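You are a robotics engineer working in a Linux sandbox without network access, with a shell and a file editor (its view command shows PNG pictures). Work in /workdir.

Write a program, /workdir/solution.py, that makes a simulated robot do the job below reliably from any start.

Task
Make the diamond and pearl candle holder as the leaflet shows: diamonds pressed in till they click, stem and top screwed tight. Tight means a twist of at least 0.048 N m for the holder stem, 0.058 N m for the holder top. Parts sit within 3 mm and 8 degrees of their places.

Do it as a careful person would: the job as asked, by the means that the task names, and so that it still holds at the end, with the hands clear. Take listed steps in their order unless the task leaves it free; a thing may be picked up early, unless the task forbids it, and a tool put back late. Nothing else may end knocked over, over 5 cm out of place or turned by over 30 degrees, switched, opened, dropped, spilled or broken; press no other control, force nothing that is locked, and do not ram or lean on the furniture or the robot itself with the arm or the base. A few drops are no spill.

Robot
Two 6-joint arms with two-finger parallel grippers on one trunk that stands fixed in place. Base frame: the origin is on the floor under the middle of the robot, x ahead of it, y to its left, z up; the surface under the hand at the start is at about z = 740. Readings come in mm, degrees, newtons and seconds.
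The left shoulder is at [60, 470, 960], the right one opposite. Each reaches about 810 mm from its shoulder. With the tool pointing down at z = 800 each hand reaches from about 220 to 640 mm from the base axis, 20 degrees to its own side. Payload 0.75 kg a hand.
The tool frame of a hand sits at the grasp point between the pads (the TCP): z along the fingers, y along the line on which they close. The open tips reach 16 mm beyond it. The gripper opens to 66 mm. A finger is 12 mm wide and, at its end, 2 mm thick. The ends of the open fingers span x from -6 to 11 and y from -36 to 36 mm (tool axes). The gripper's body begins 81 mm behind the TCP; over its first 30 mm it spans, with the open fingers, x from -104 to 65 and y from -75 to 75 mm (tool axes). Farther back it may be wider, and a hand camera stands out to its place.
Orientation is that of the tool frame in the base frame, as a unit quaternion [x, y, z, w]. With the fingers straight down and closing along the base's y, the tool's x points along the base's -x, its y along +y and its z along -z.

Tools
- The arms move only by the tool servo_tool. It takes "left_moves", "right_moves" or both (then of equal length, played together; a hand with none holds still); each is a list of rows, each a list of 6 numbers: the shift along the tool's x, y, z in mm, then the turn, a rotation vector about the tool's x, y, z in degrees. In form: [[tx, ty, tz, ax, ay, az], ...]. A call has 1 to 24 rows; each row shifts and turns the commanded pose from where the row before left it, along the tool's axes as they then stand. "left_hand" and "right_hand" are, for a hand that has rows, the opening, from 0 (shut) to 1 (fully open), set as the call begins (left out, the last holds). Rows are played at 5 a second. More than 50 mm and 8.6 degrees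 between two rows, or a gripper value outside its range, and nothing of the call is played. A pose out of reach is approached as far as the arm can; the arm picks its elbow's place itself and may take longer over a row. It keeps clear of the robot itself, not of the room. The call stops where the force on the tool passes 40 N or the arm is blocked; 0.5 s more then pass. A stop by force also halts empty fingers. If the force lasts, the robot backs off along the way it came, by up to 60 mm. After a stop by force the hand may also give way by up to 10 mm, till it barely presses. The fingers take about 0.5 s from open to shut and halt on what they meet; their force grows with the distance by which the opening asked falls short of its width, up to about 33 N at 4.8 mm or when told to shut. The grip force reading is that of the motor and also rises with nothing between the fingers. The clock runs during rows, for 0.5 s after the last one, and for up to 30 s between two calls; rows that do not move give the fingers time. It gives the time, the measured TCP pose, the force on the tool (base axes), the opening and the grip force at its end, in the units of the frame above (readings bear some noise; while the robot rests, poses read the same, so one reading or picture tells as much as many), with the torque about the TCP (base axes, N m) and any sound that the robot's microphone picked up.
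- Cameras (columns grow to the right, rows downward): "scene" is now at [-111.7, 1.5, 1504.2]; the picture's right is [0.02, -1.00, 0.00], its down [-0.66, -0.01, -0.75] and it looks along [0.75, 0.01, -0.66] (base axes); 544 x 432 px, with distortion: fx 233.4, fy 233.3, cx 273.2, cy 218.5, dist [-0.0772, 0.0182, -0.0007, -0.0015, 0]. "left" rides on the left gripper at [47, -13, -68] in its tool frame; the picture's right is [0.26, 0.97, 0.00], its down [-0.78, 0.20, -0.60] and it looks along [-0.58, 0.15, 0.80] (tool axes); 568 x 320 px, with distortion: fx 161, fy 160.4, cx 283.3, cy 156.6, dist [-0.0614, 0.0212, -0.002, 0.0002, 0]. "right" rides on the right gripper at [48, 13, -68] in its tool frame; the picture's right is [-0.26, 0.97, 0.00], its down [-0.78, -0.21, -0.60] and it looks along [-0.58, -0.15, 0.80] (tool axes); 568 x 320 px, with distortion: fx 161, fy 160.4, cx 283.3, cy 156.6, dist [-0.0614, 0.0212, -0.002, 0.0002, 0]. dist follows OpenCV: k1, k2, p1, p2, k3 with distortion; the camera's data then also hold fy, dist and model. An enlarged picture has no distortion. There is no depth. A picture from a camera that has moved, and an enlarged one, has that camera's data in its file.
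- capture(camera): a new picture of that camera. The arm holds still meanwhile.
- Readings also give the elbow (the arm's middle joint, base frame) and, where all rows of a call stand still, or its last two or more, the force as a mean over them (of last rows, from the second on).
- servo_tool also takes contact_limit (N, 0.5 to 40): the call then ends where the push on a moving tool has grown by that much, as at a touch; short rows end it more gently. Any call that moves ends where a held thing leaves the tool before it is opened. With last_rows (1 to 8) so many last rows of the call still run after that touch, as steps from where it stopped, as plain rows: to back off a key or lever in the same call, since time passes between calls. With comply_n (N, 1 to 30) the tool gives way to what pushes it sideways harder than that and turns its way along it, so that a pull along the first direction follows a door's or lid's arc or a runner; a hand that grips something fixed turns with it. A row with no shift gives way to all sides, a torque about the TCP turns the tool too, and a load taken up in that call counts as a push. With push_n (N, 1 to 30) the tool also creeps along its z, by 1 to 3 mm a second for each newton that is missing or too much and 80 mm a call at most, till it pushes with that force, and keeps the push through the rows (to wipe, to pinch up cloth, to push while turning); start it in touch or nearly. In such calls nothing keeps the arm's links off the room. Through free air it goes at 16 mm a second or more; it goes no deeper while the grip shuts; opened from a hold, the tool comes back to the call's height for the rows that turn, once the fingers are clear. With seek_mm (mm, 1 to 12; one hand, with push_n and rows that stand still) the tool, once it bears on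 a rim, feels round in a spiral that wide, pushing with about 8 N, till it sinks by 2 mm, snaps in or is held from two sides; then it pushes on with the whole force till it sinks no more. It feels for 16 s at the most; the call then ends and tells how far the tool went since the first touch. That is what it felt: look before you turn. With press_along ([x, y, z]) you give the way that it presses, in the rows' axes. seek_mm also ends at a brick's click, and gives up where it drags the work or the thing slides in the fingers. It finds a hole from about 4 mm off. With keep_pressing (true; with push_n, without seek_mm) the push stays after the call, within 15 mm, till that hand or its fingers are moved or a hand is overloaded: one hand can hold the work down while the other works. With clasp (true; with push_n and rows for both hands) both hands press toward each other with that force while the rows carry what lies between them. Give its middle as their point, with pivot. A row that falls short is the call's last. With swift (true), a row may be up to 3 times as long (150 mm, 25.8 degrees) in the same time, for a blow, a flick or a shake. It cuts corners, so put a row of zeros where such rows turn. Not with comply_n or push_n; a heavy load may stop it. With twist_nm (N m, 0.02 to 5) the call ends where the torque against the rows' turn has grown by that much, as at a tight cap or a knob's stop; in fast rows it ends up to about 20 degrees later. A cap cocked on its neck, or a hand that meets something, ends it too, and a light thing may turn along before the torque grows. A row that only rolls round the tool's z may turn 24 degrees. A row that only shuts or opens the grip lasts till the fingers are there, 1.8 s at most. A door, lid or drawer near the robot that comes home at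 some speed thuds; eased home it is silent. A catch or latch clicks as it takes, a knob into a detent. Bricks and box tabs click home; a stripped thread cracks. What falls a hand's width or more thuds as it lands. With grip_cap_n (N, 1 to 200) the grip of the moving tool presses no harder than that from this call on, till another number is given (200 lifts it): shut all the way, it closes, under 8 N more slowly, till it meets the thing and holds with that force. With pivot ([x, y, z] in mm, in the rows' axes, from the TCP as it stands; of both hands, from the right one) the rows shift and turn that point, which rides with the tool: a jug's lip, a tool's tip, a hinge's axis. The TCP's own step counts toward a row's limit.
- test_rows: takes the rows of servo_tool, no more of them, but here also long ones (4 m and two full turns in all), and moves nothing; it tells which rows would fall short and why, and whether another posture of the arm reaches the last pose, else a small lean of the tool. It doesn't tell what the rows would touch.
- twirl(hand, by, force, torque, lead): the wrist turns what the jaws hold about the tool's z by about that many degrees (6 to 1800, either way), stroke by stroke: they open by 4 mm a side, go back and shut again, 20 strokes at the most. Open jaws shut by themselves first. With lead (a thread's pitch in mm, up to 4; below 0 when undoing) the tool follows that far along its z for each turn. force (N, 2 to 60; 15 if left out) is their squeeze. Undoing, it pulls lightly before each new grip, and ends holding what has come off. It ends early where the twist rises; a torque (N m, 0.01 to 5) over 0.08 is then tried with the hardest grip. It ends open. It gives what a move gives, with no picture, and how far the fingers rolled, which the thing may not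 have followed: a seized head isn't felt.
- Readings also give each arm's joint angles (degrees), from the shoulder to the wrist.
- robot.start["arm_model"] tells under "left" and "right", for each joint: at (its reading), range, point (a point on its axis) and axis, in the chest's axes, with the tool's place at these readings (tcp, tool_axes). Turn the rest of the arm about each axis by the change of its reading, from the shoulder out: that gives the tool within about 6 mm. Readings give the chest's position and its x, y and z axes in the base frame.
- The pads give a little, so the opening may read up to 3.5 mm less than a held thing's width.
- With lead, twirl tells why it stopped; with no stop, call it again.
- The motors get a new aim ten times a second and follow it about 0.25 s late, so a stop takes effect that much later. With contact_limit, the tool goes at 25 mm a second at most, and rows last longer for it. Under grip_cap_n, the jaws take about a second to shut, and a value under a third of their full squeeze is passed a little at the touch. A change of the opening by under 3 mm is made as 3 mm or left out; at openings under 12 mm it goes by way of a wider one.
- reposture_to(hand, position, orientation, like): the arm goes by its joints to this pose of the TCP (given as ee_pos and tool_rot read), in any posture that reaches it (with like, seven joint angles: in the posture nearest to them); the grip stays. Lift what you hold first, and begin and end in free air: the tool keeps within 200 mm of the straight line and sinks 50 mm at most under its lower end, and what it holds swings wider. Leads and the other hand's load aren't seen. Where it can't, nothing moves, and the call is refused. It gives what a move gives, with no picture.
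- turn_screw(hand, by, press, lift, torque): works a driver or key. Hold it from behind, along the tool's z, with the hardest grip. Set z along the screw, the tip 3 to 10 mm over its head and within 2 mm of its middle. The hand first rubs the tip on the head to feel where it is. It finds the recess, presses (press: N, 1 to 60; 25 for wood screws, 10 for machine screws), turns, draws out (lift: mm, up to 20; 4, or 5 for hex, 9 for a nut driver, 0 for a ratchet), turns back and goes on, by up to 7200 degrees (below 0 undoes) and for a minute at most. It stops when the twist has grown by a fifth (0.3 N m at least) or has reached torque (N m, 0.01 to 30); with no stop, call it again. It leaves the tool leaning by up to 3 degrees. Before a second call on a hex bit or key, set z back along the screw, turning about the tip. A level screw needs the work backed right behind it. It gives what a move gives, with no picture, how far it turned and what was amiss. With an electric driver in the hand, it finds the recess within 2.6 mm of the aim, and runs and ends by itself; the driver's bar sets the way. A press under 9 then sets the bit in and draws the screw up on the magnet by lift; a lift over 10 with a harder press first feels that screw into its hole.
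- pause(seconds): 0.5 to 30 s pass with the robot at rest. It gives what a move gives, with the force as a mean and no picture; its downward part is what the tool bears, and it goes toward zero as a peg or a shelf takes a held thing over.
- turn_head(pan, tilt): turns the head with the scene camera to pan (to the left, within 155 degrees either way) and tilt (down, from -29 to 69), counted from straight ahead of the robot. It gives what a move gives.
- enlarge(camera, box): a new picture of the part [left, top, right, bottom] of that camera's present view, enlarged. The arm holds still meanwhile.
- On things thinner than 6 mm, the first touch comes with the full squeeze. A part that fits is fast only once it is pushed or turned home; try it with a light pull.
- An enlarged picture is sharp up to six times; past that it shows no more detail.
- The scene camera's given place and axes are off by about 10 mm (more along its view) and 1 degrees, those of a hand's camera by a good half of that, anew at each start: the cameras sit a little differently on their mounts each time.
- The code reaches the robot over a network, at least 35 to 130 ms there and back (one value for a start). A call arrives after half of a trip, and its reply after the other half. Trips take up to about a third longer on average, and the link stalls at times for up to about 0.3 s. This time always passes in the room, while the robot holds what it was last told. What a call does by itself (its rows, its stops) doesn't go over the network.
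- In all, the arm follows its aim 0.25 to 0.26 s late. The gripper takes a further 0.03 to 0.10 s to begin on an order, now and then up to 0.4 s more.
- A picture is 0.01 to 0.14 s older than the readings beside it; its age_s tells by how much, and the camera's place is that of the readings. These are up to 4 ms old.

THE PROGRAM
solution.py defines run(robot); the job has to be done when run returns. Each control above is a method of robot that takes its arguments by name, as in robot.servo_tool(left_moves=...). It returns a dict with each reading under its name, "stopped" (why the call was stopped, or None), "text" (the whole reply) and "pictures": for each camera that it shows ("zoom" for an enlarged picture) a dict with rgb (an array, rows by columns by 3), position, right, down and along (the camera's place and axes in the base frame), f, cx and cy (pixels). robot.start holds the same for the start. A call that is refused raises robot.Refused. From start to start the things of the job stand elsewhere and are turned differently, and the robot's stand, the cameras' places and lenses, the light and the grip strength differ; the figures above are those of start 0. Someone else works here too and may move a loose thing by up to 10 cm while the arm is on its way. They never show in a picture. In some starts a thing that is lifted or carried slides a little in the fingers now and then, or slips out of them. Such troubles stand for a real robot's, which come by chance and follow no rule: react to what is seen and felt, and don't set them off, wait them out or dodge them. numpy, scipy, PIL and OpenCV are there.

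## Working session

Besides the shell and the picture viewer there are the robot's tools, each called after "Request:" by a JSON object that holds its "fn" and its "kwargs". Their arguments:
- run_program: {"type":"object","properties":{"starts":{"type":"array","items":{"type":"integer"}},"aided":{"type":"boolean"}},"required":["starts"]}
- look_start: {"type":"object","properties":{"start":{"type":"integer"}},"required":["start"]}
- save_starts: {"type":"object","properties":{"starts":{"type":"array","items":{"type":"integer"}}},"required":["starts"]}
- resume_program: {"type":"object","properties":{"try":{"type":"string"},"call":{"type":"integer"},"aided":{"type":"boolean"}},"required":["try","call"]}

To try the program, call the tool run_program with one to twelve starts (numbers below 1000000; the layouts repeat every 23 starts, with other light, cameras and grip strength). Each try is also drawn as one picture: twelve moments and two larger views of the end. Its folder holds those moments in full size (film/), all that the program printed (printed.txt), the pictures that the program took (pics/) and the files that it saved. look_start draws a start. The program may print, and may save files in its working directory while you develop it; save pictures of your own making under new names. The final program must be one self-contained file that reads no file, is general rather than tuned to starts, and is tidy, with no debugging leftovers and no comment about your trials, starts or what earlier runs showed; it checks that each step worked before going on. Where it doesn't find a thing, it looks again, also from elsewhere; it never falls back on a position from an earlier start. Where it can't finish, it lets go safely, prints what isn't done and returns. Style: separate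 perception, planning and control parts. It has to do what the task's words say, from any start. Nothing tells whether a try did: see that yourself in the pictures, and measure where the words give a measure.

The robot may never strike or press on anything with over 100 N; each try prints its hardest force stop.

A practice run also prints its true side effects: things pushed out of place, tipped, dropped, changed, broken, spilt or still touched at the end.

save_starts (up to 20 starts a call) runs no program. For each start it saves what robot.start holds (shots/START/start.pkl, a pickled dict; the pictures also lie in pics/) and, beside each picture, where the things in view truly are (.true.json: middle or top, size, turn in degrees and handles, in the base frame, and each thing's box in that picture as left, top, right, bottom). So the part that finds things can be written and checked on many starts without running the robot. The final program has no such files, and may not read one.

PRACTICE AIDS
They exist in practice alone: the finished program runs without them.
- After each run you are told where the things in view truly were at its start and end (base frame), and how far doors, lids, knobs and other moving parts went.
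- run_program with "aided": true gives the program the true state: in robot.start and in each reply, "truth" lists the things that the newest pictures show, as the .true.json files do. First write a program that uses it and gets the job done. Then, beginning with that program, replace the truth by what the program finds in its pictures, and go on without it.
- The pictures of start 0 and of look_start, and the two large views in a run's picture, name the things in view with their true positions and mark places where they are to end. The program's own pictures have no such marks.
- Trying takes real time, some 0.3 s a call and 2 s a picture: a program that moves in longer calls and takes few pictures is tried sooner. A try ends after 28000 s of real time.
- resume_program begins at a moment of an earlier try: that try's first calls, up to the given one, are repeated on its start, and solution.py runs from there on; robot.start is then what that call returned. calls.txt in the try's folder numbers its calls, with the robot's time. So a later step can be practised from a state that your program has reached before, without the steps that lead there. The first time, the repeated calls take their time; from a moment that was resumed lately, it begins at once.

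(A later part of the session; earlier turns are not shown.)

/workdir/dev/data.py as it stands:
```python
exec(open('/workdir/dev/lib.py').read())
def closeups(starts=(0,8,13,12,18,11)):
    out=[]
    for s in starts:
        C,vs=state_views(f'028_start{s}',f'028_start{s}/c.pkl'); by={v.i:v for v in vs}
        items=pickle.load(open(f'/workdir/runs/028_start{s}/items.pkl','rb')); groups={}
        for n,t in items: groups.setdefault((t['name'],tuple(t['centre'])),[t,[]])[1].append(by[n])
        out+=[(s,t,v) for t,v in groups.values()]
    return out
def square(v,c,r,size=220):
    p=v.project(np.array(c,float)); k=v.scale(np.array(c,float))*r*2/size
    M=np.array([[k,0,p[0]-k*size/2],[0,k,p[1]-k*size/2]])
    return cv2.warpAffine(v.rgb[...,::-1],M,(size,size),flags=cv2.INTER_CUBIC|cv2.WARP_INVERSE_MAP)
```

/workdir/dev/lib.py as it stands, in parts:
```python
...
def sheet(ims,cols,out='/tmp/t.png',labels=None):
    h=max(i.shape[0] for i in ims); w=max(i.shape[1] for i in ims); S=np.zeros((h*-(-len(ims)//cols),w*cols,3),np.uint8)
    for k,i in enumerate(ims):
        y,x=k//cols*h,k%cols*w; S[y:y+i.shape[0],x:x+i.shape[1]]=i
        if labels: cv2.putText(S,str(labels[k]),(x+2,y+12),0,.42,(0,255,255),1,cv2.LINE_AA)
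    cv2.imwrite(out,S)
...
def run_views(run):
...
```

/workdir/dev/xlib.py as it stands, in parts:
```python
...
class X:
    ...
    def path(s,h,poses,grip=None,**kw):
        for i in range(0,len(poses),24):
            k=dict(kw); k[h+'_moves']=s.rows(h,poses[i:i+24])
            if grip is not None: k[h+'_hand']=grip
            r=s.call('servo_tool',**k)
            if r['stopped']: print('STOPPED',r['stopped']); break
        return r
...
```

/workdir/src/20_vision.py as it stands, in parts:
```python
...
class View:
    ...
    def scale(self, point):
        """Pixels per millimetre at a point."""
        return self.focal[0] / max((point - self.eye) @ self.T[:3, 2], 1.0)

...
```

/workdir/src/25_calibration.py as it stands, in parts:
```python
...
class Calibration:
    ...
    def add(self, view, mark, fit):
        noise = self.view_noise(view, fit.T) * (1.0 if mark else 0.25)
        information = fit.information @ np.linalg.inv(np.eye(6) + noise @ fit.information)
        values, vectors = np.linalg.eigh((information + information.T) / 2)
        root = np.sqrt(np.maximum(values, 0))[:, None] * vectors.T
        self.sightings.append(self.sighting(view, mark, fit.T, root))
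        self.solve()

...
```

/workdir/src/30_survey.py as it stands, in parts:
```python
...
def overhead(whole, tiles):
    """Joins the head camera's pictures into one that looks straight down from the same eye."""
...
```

View /tmp/t.png

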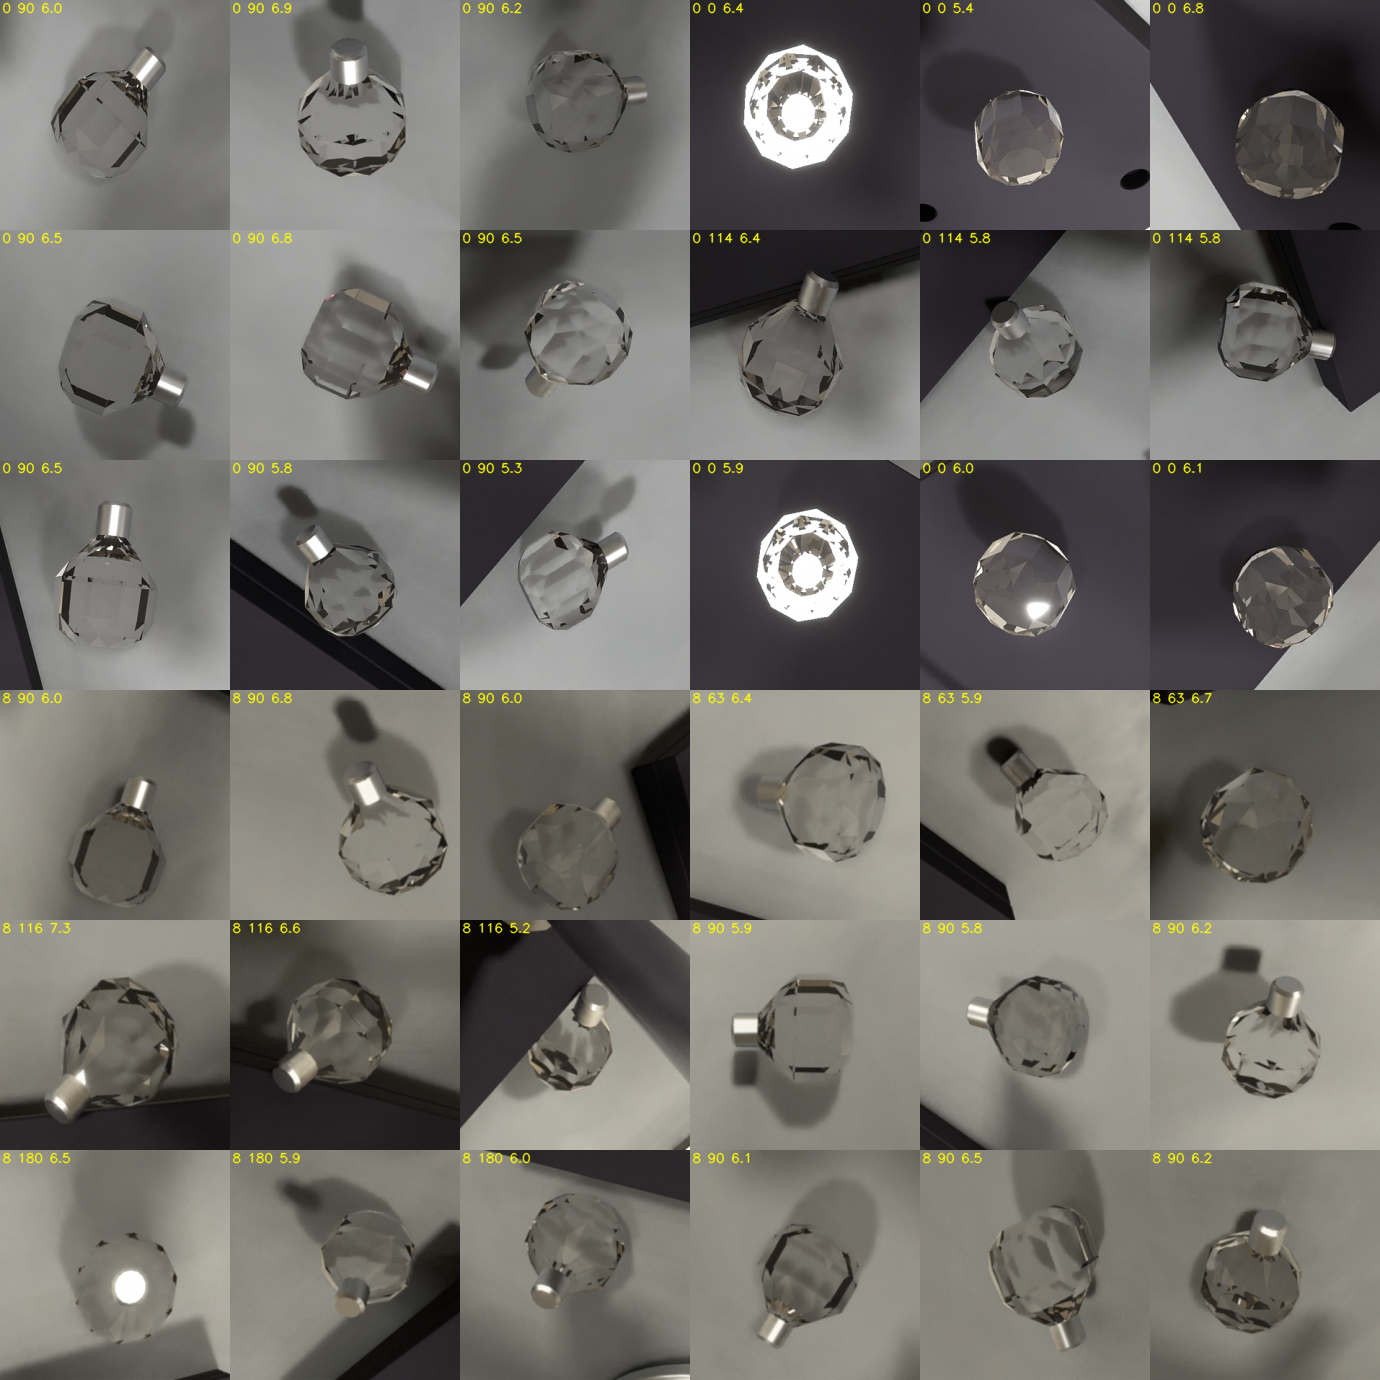

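```bash
cd /workdir; cat dev/ex.py; echo ------; cat dev/e15.py; echo -----; cat dev/e17.py;  echo -----; cat dev/e18.py; echo ----; cat dev/e19.py
```

```text
DS=Shape([box((-84.65,84.65),(-79.65,79.65),(0,15))],contrast=1,spacing=4); PS=Shape([box((-99.6,99.6),(-99.6,99.6),(0,12))],contrast=1,spacing=4)
class Ex:
    def __init__(s,robot,state=None):
        s.robot=r=Logged(robot); s.C=Calibration(r.start); s.arms={h:Arm(r,h,s.C) for h in SIDES}; s.L,s.R=s.arms['left'],s.arms['right']
        s.solids=[ROBOT_PLATE,Solid(pose(position=(560,0,740)),(140,600,100)),Solid(pose(position=(760,0,740)),(100,600,400))]
    def things(s,name):
        return [x for x in s.robot.truth if name in x['name']] or [x for x in s.robot.start['truth'] if name in x['name']]
    def go(s,a,T,gap=None,solids=None):
        q=posture(a.kinematics,T,600); assert q is not None,T
        return a.follow(plan_route(a.kinematics,a.joints,q,hand_spheres(a.side,66),s.solids if solids is None else solids),gap,rest=1)
    def park(s,a): s.go(a,pose(ori(),[300,450*a.sign,980]))
    def aimed(s,a,point,dist,R,ray=(-.72,0,.69)):
        return pose(R,np.array(point)-R@(s.C.mount(a.side)[:3,3]+unit(ray)*dist))
    def scene(s,tiles=True):
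        r=s.robot; r.turn_head(pan=0,tilt=48); w=s.C.place(View(r.capture(camera='scene')['pictures']['scene'],'scene')); s.wide=w; s.all=list(r.truth or [])
        if tiles:
            for x in(370,590):
                for y in(320,0,-320):
                    r.enlarge(camera='scene',box=zoom_box(w,box((x-120,x+120),(y-190,y+190),(750,))))
    def marks(s):
        s.mark={}
        for h,n,S in(('left','diamond stand',DS),('right','pearl stand',PS)):
            t=s.things(n)[0]; s.mark[h]=(s.C.add_landmark(flat_pose(*t['centre'][:2],t['yaw']+90),(.3,.3,.3)),S)
    def sight(s,v,m,S):
        C=s.C; C.place(v); D=C.doubt(v,m); T=C.landmark(m); sd=np.sqrt(np.trace(D[3:,3:]))
        f=fit_shape([v],S,T,D*9,[r for r in(40,25,15,8,4) if r<5*sd]+[3,2,1.5]); f=fit_shape([v],S,f.T,(5,5,5,20,20,20),(2,1.5))
        P(v.camera,'sd %.1f sup %.2f n %d'%(sd,f.support,f.count),difference(f.T,T))
        if f.support>.45 and f.count>50: C.add(v,m,f)
    def goq(s,a,q,gap=None,solids=None):
        r=a.follow(plan_route(a.kinematics,a.joints,q,hand_spheres(a.side,66),s.solids if solids is None else solids),gap,rest=1)
        if r['stopped']: P('STOP',r['stopped'])
    def diverse(s,a,options,n,metric):
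        chosen=[options[0]]
        while len(chosen)<n: chosen.append(max(options,key=lambda o:min(metric(o,c) for c in chosen)))
        out=[chosen.pop(0)]
        while chosen: out.append(chosen.pop(int(np.argmin([effort(out[-1][0],c[0]) for c in chosen]))))
        return out
    def sight(s,v,m,S):
        C=s.C; C.place(v); T=C.landmark(m); f=locate(v,S,T,C.doubt(v,m),1.5); f=fit_shape([v],S,f.T,(5,5,5,20,20,20),(2,1.5))
        P(v.camera,m,'sup %.2f n %d'%(f.support,f.count),difference(f.T,T))
        if f.support>.6 and f.count>80: C.add(v,m,f)
    def fingers(s,a):
        v=a.zoom(transform(a.pose,box((0,),(-52,52),(-15,30)))); S=Shape(finger_ends(v.gap),contrast=1,spacing=.6)
        hid=lambda v,p:transform(inverse(v.hand),p)[:,2]<-15
        f=locate(v,S,v.hand,s.C.doubt(v,None),.5,hid); f=fit_shape([v],S,f.T,(5,5,5,20,20,20),(.6,.5),hid)
        P('fingers sup %.2f n %d'%(f.support,f.count),difference(f.T,v.hand))
        if f.support>.6: s.C.add(v,None,f)
    def calibrate(s,a,n=6):
        s.go(a,pose(ori(0,-15),[330,a.sign*330,900])); s.fingers(a)
        m,S=s.mark[a.side]; c=s.C.landmark(m)[:3,3]
        o=[v for d in(270,200) for v in viewpoints(a,c,d,(-.2,0,1),s.solids,hand_spheres(a.side,66)) if v[1][2]<-.6]
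        for q,d in s.diverse(a,o,n,lambda u,v:effort(u[0],v[0])):
            s.goq(a,q); s.sight(a.zoom(transform(s.C.landmark(m),S.solids[0]*1.2)),m,S)
        P([s.C.unknowns[k,a.side].value for k in('offsets','bend','mount')])
    def world(s,skip=None):
        out=[ROBOT_PLATE,Solid(pose(position=(770,0,740)),(100,600,400))]
        for t in s.all:
            c=np.array(t['centre']); z=np.array(t['size'])/2
            if skip is not None and np.linalg.norm(c-skip)<8: continue
            if 'pearl stand' in t['name']: c=np.array([c[0],c[1],746.]); z[2]=6
            if 'stand' in t['name']: out.append(Solid(pose(rotation([0,0,t['yaw']]),c),z))
            else: out.append(Solid(pose(position=c),(z[0],z[0],z[2]),True))
        return out
    def update(s):
        s.robot.capture(camera='scene'); new=list(s.robot.truth); s.all=new+[t for t in s.all if 'stand' in t['name'] and t['name'] not in [u['name'] for u in new]]; s.solids=s.world()
    def show(s,*names):
        s.robot.capture(camera='scene')
        for t in s.robot.truth:
            if any(n in t['name'] for n in names) and t['centre'][0]<420 and abs(t['centre'][1])<80: P('   T',t['name'],t['centre'],'yaw',t['yaw'],'tilt',t['tilt'],t['foot_top_z'])
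    def say(s,a,r,tag=''):
        t=[l for l in r['text'].split('\n') if not l.startswith(('left_','right_','time:','chest','head pan','left joints','right joints','stops so far'))]
        P(tag,'t%.0f'%r['time'],a.pose[:3,3],'F',a.force,'M',np.array(r[a.side+'_wrist_torque']),'gap',a.gap,'grip',r[a.side+'_grip_force'],' | '.join(t))
    def grasps(s,a,point,tilts,inhand,gap,solids,room=1.,back=40):
        out=[]
        for t in tilts:
            for yaw in range(0,360,10):
                R=ori(yaw,t); T=pose(R,point-R@inhand); q=posture(a.kinematics,T); up=posture(a.kinematics,shifted(T,Z*back))
                if q is None or up is None: continue
                c=clearance(hand_spheres(a.side,gap),T,solids)
                if c>room: out.append((abs(t)*2+effort(a.joints,q)*.2-min(c,6)*5,T,t,yaw,c))
        out.sort(key=lambda o:o[0]); P('grasp',out[0][2:]); return out[0][1]
    def foot_fit(s,a,T,hidden=None):
        v=a.zoom(transform(T,circle(56,10,8))); f=locate(v,FOOT,T,np.diag([1e-3,1e-3,9,9,9,1]),.6,hidden); P('foot',f.T[:3,3],azimuth_of(f.T[:3,0]),f.support); return f.T
    def look_foot(s,a,T):
        o=viewpoints(a,T[:3,3],150,(-.15,0,1),s.solids,hand_spheres(a.side,66),20); s.goq(a,o[0][0]); return s.foot_fit(a,T)
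    def save(s,name):
        for g in s.C.sightings: g.view.rgb=None; g.view.__dict__.pop('gray',0); g.view.__dict__.pop('gradient',0)
        d={k:v for k,v in s.__dict__.items() if k not in('robot','arms','L','R','C','wide','mark','solids')}
        d['cal']={k:u.value for k,u in s.C.unknowns.items()}; d['mounts']=s.C.mounts; d['trim']={h:a.trim for h,a in s.arms.items()}; d['model']=s.robot.start['arm_model']; d['pics']=_strip(s.robot.start)['pictures']
        _pickle.dump(d,open(name+'.pkl','wb')); P('SAVED',name,'call',s.robot.n)
def resumed(robot,file):
    d=_pickle.load(open('/workdir/runs/'+file,'rb')); robot.start['arm_model']=d.pop('model'); pics=d.pop('pics')
    robot.start['pictures']={k:dict(p,rgb=np.zeros((432,544,3) if k=='scene' else (320,568,3),np.uint8)) for k,p in pics.items()}
    x=Ex(robot); x.C.mounts=d.pop('mounts')
    for k,v in d.pop('cal').items():
        if k in x.C.unknowns: x.C.unknowns[k].value=v
    for h,t in d.pop('trim').items(): x.arms[h].trim=t
    x.__dict__.update(d); x.solids=x.world(); return x
FOOT=Shape([lathe([(49.6,0),(49.6,7)],48)],[Rim(r,17.5,1,tuple(c)) for c in circle(31,0,6)[:,:2] for r in(8.8,6.5)]+[Rim(8.8,17.5,1),Rim(5.4,17.5,1)],spacing=1.5)
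def _views(x,a,c,rad,n=2,d=130):
    o=viewpoints(a,c,d,(-.15,0,1),x.solids,hand_spheres(a.side,66),15)
    for q,_ in x.diverse(a,o[:40],n,lambda u,v:angle_between(u[1],v[1])):
        x.goq(a,q,66); a.zoom(c+box(*[(-rad,rad)]*3))
def _carry(x,a,held,P_,down,gap):
    best=[]
    for yaw in range(0,360,10):
        T=pose(rotation([0,0,yaw]),P_)@inverse(held); q=posture(a.kinematics,T); q2=posture(a.kinematics,shifted(T,-Z*down))
        if q is not None and q2 is not None and clearance(hand_spheres(a.side,gap),shifted(T,-Z*down),[ROBOT_PLATE])>5: best.append((effort(q,a.joints),T,yaw))
    G=min(best,key=lambda b:b[0])[1]
    x.go(a,shifted(G,Z*15),None,[Solid(s.T,s.half,s.round,45) for s in x.solids[2:]]+x.solids[:2]); a.descend(G,held[:3,3]); return G
def _near(x,name,p):
    x.robot.capture(camera='scene'); o=[t for t in x.robot.truth if name in t['name']]
    return min(o,key=lambda t:np.linalg.norm(np.array(t['centre'])-p)) if o else None
def _align(x,a,G,held,name,xy):
    for k in range(2):
        t=_near(x,name,(G@held)[:3,3])
        if t is None: P('unseen'); break
        e=np.r_[xy-np.array(t['centre'][:2]),0]; P('align',t['centre'],t['tilt'],e)
        if np.abs(e).max()<.6: break
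        G=shifted(G,e+(a.pose@held-G@held)[:3,3]*[1,1,0]); a.descend(G,held[:3,3])
    return G
------
def run(robot):
    x=resumed(robot,'020_start3/s8.pkl'); r=x.robot; L,R=x.L,x.R; F=x.F
    def yaws():
        r.capture(camera='scene'); t={u['name']:u for u in r.truth}; s,f=t['holder stem'],t['holder foot']; return 'stem',s['centre'],s['yaw'],s['tilt'],s['foot_top_z'],'foot',f['centre'],f['yaw'],f['tilt'],'rel',wrap(s['yaw']-f['yaw'])
    def about(angle,step,**o):
        T=L.pose; c=transform(T,[X0,0,0]); path=[L.kinematics.solve(pose(T[:3,:3]@rotation([0,0,a]),c)@pose(position=[-X0,0,0]),L.joints) for a in np.linspace(0,angle,int(abs(angle)/step)+1)[1:]]
        off=L.order-L.joints; return L.play([w for q in path for w in L.rows_for(q+off)],**o)
    X0=3.5
    L.synchronise(); L.set_gap(18); P(*yaws())
    for tw in(.04,.04,.06,.08,.1,.13,.16,.2,.3):
        s=[u for u in r.truth if u['name']=='holder stem'][0]['centre']; L.spin(-150-L.joints[5]*L.kinematics.signs[5]); Rr=ori(azimuth_of(-L.pose[:3,0])); T=pose(Rr,np.array([s[0]+.5,s[1],815])-Rr@[X0,0,0]); L.descend(T)
        x.say(L,L.set_gap(0,4),'shut'); L.press(12,rows=2,rest=1); a=L.joints[5]
        rep=about(170 if tw<.05 else 45,7.5 if tw<.05 else 2.5,twist_nm=tw); x.say(L,rep,'tw %.2f turned %.0f'%(tw,a-L.joints[5])); P('    ',*yaws())
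        if L.command is None: L.synchronise()
        else: L.press(-12,rows=1,rest=0)
        L.set_gap(18,3); P('    ',*yaws())
    x.save('s9')
-----
def run(robot):
    x=resumed(robot,'023_start3/p1.pkl'); r=x.robot; L,R=x.L,x.R; F=x.F
    S=np.array([330,4,839.]); t=min(x.things('white pearl'),key=lambda t:t['centre'][2]); c=np.array(t['centre']); c[2]+=.5
    G=x.grasps(R,c,(0,),np.array([3.5,0,8]),36,x.world(c))
    x.go(R,shifted(G,Z*35),36); R.descend(G); R.set_gap(0,5); held=inverse(R.pose)@pose(position=c); held[1,3]=0; R.move(shifted(G,Z*45),6)
    G=_carry(x,R,held,S+Z*22,45,30); R.zoom(S+box(*[(-25,25)]*3)); G=_align(x,R,G,held,'pearl',S[:2]); R.zoom(S+box(*[(-25,25)]*3))
    x.say(R,R.move(shifted(G,-Z*38),2.5),'on'); R.set_gap(30); x.show('pearl','stem','foot'); R.move(shifted(G,Z*20),10); x.update(); _views(x,R,S-Z*10,25,3,130); x.park(R); x.save('t0')
    t=x.things('top')[0]; c=np.array(t['centre']); g=c+Z*14
    G=x.grasps(L,g,(0,10,-10,20,-20,30,-30),np.array([3.5,0,6]),62,x.world(c))
    x.go(L,shifted(G,Z*35),62); L.zoom(c+box(*[(-35,35)]*3)); x.say(L,L.descend(G),'down'); P(G[:3,3])
    x.say(L,L.set_gap(0,8,grip_cap_n=15),'shut'); held=inverse(L.pose)@pose(position=c-Z*24); P('held',held[:3,3])
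    x.say(L,L.move(shifted(G,Z*45),6,rest=2),'lift'); L.zoom(transform(L.pose@held,box((-30,30),(-30,30),(0,48))))
    G=_carry(x,L,held,S+Z*8,15,60); L.zoom(S+box(*[(-40,40)]*3)); G=_align(x,L,G,held,'top',S[:2]); L.zoom(S+box(*[(-40,40)]*3))
    for z in(2,0,-2,-4,-6,-8):
        x.say(L,L.move(shifted(G,Z*(z-8)),3),z); x.show('top','foot')
    x.say(L,L.press(5,held[:3,3]),'press'); x.show('top','foot'); L.press(-5,held[:3,3],1,0); x.say(L,L.set_gap(58),'open'); x.show('top','foot'); L.move(shifted(G,Z*40),10); x.show('top','foot'); x.update(); _views(x,L,S+Z*15,40,3,150); x.save('t1')
-----
def run(robot):
    x=resumed(robot,'024_start3/t1.pkl'); r=x.robot; L,R=x.L,x.R
    def yaws():
        r.capture(camera='scene'); t={u['name']:u for u in r.truth}; s,f,m=t.get('holder top'),t.get('holder foot'),t.get('holder stem')
        return [(u['centre'],u['yaw'],u['tilt']) for u in (s,f,m) if u], wrap(s['yaw']-f['yaw']) if s and f else None
    q=max((posture(L.kinematics,pose(ori(y),[330,4,881.])) for y in range(0,360,10)),key=lambda q:-999 if q is None else -q[5]*L.kinematics.signs[5]); G=L.kinematics.forward(q); P(q)
    x.go(L,shifted(G,Z*30),58); L.descend(G,tries=1); P(*yaws())
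    for k in range(4):
        x.say(L,L.set_gap(0,5,grip_cap_n=12),'shut'); a=L.joints[5]
        rep=L.spin(300,24 if k<2 else 8,twist_nm=.04); x.say(L,rep,'turned %.0f'%(a-L.joints[5])); P('    ',*yaws())
        if L.command is None: L.synchronise()
        L.set_gap(56,3); L.spin(-165-L.joints[5]*L.kinematics.signs[5])
        if rep['stopped']: break
    x.save('t2')
    for tw in(.04,.06,.08,.1,.13,.16,.2,.25,.3,.4):
        x.say(L,L.set_gap(0,5,grip_cap_n=20),'shut'); L.press(12,rows=2,rest=1); a=L.joints[5]
        rep=L.spin(48,2,twist_nm=tw); x.say(L,rep,'tw %.2f turned %.0f'%(tw,a-L.joints[5])); P('    ',*yaws())
        if L.command is None: L.synchronise()
        else: L.press(-12,rows=1,rest=0)
        L.set_gap(56,3); L.spin(-165-L.joints[5]*L.kinematics.signs[5]); P('    ',*yaws())
        if tw==.1: x.save('t3')
----
def run(robot):
    x=resumed(robot,'025_start3/t3.pkl'); r=x.robot; L,R=x.L,x.R
    L.synchronise(); L.move(shifted(L.pose,Z*40),10); x.park(L); x.update(); S=np.array([*x.things('top')[0]['centre'][:2],878.]); P(S)
    t=x.things('band')[0]; c=np.array(t['centre']); _views(x,R,c,38,4,150); B=axis_pose(c,heading(-85,17))
    o=[]
    for yaw in(5,185):
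        for t in range(-40,41,10):
            for lean in (0,):
                Rr=B[:3,:3]@ori(yaw+90,t); T=pose(Rr,c-Rr@[3.5,0,9]); q=posture(R.kinematics,T)
                if q is not None: o.append((abs(t),T,yaw,t,clearance(hand_spheres('right',66),T,x.world(c))))
    for k in o: P(k[2:])
    o=[k for k in o if k[4]>0] or o; G=min(o,key=lambda k:k[0])[1]
    x.go(R,shifted(G,Z*35),66); R.zoom(c+box(*[(-35,35)]*3)); x.say(R,R.descend(G,tries=1),'down'); P(G[:3,3]); x.say(R,R.set_gap(0,8,grip_cap_n=12),'shut'); held=inverse(R.pose)@B; held[1,3]=0; P(held)
    x.say(R,R.move(shifted(G,Z*45),6,rest=2),'lift'); R.zoom(transform(R.pose@held,box((-32,32),(-32,32),(-7,7))))
    G=_carry(x,R,held,S+Z*16,45,66); R.zoom(S+box(*[(-40,40)]*3)); G=_align(x,R,G,held,'band',S[:2]); R.zoom(S+box(*[(-40,40)]*3))
    for z in(8,5,2,-2,-8,-14,-20):
        x.say(R,R.move(shifted(G,Z*(z-16)),3),z); x.show('band','foot')
    x.say(R,R.set_gap(66),'open'); x.show('band','foot'); R.move(shifted(G,Z*20),10); x.update(); _views(x,R,S-Z*15,40,2,150); x.save('b1')
    t=x.things('candle')[0]; t=[t for t in x.things('candle') if 'votive' in t['name']][0]; c=np.array(t['centre']); _views(x,R,c,35,4,140)
    G=x.grasps(R,c+Z*9,(0,10,-10,20,-20),np.array([3.5,0,12]),50,x.world(c))
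    x.go(R,shifted(G,Z*35),50); R.zoom(c+box(*[(-30,30)]*3)); x.say(R,R.descend(G,tries=1),'down'); P(G[:3,3]); x.say(R,R.set_gap(0,8,grip_cap_n=12),'shut'); held=inverse(R.pose)@pose(position=c-Z*27.3); held[1,3]=0; P(held[:3,3])
    x.say(R,R.move(shifted(G,Z*45),6,rest=2),'lift'); R.zoom(transform(R.pose@held,box((-22,22),(-22,22),(0,55))))
    G=_carry(x,R,held,S+Z*8,40,45); R.zoom(S+box(*[(-40,40)]*3)); G=_align(x,R,G,held,'votive',S[:2]); R.zoom(S+box(*[(-40,40)]*3))
    for z in(0,-10,-20,-26,-30):
        x.say(R,R.move(shifted(G,Z*(z-8)),3),z); x.show('votive','foot')
    x.say(R,R.set_gap(44),'open'); x.show('votive','foot'); R.move(shifted(G,Z*20),10); x.update(); _views(x,R,S-Z*15,40,2,150); x.park(R); x.show('votive','band','top','foot'); r.enlarge(camera='scene',box=[227,250,318,322]); x.save('b2')
```

```bash
cd /workdir; cat > /tmp/a.py <<'E'
exec(open('/workdir/dev/data.py').read())
D=closeups((0,8,13,12,18))
ims=[];lab=[];seen=set()
for s,t,vs in D:
    key=(t['name'],t['tilt']//20)
    if 'diamond' not in t['name'] and key not in seen and len(ims)<42:
        seen.add(key)
        for v in vs:
            h=v.height; ims.append(cv2.resize(v.rgb[:,(v.width-h)//2:(v.width+h)//2,::-1],(200,200),interpolation=cv2.INTER_AREA)); lab.append(f"{s} {t.get('tilt')} {v.scale(np.array(t['centre'])):.1f}")
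sheet(ims,6,labels=lab)
E
python3 /tmp/a.py; sed -n 1,60p dev/t8.py | cut -c1-260
```

```text
exec(open('/workdir/dev/lib.py').read())
C,vs=state_views('023_start3','023_start3/p3.pkl'); V={v.n:v for v in vs}
C,vs=state_views('026_start3','026_start3/b2.pkl'); W={v.n:v for v in vs}
C,vs=state_views('024_start3','024_start3/t1.pkl'); U={v.n:v for v in vs}
def ball(r,h,n=9): return [(r*math.cos(a),r*math.sin(a)) for a in np.linspace(-1,1,n)*math.asin(min(h/r,1))]
def pearl(r,h,rh): return Shape([lathe(ball(r,h,13),40)],[Rim(rh,h,1),Rim(rh,-h,-1)],spacing=.8)
items=[[[V[n] for n in ns],pose(position=c)] for ns,c in(((392,394,396),(493,-123,762.5)),((424,426,428),(587,-206,762.5)),((454,456,458),(483,-356,750.5)))]
p=tune(pearl,dict(r=11.6,h=10.3,rh=5.5),items,(.01,.01,.01,2,2,2),span=.6); print([i[1][:3,3] for i in items])
ims=[draw(v,[(pearl(**p).contour(v,i[1]).pixels,(0,255,0))],.8) for i in items for v in i[0][:2]]
def candle(r,h,c,hf,rf,hm): return Shape([lathe([(r-c,0),(r,c),(r,h-c),(r-c,h)],40),lathe([(1.5,h+1),(rf,hm),(.6,hf)],16)],[Rim(r-c,h,1)],spacing=1)
items=[[[W[n] for n in(656,658,660,662,664)],pose(position=(506,-267,752))]]
p=tune(candle,dict(r=17.8,h=39,c=.8,hf=55,rf=4,hm=46),items,(.01,.01,.01,2,2,.5),span=1.5,rounds=4); print(items[0][1][:3,3])
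ims+=[draw(v,[(candle(**p).contour(v,i[1]).pixels,(0,255,0))],.8) for i in items for v in i[0][:3]]
def band(ri,ro,h,rb,hb): return Shape([lathe([(ro,-h),(rb,-hb),(rb,hb),(ro,h)],40)],[Rim(ri,h,1),Rim(ro,h,1),Rim(ri,-h,1)],spacing=1.2)
items=[[[W[n] for n in(609,611,614,616,618)],axis_pose((584,-313,755),heading(-85,17))]]
p=tune(band,dict(ri=24.3,ro=25.8,h=7,rb=28.3,hb=5),items,(3,3,.01,2,2,2),span=1,rounds=4); print(items[0][1])
ims+=[draw(v,[(band(**p).contour(v,i[1]).pixels,(0,255,0))],.8) for i in items for v in i[0][:3]]
sheet(ims,3)
```

View /tmp/t.png

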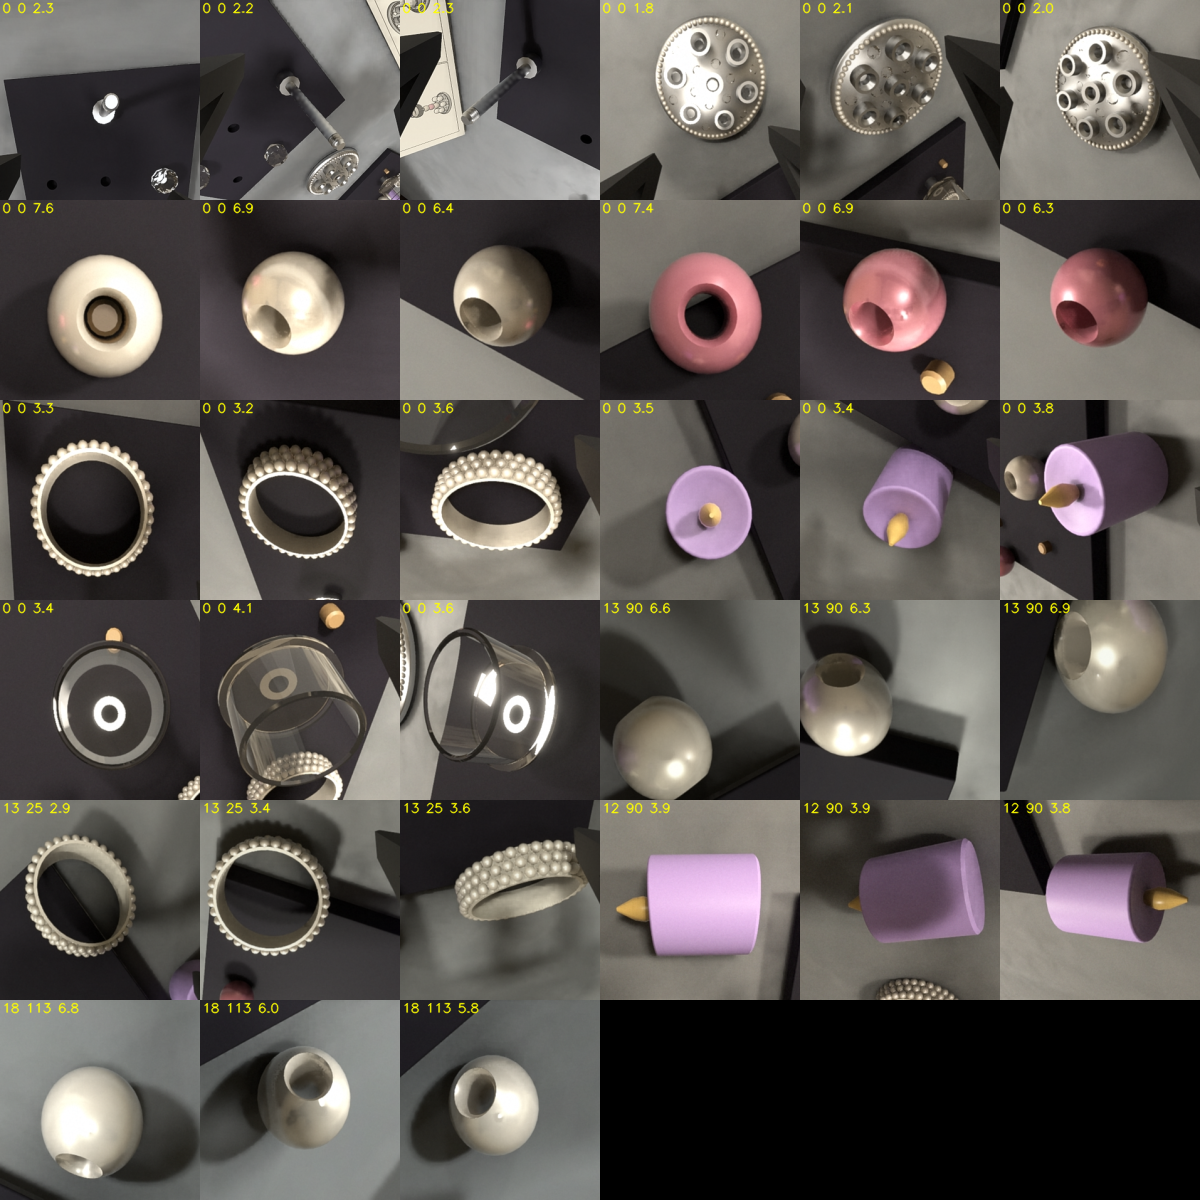

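```bash
cd /workdir; cat >> dev/data.py <<'E'
def mosaics():
    out=[]
    for run in sorted(glob.glob('/workdir/runs/027_*'))+sorted(glob.glob('/workdir/runs/028_*')):
        run=os.path.basename(run); st,vs=run_views(run); vs=[v for v in vs if v.camera=='scene']
        k=[i for i,v in enumerate(vs) if not v.zoomed][0]; m=overhead(vs[k],vs[k+1:k+9]); m.truth=vs[k].truth; m.run=run; out.append(m)
    return out
E
cat > /tmp/a.py <<'E'
exec(open('/workdir/dev/data.py').read())
M=mosaics()
pickle.dump([(m.__dict__) for m in M],open('/tmp/mos.pkl','wb'))
print([(m.run,len(m.truth or [])) for m in M])
sheet([M[i].rgb[...,::-1] for i in (4,12)],1)
E
python3 /tmp/a.py
```

```text
[('027_start0', 15), ('027_start1', 15), ('027_start10', 16), ('027_start11', 15), ('027_start13', 16), ('027_start16', 15), ('027_start18', 16), ('027_start4', 15), ('027_start5', 16), ('027_start6', 15), ('028_start0', 15), ('028_start11', 15), ('028_start12', 16), ('028_start13', 16), ('028_start18', 16), ('028_start8', 16)]
```

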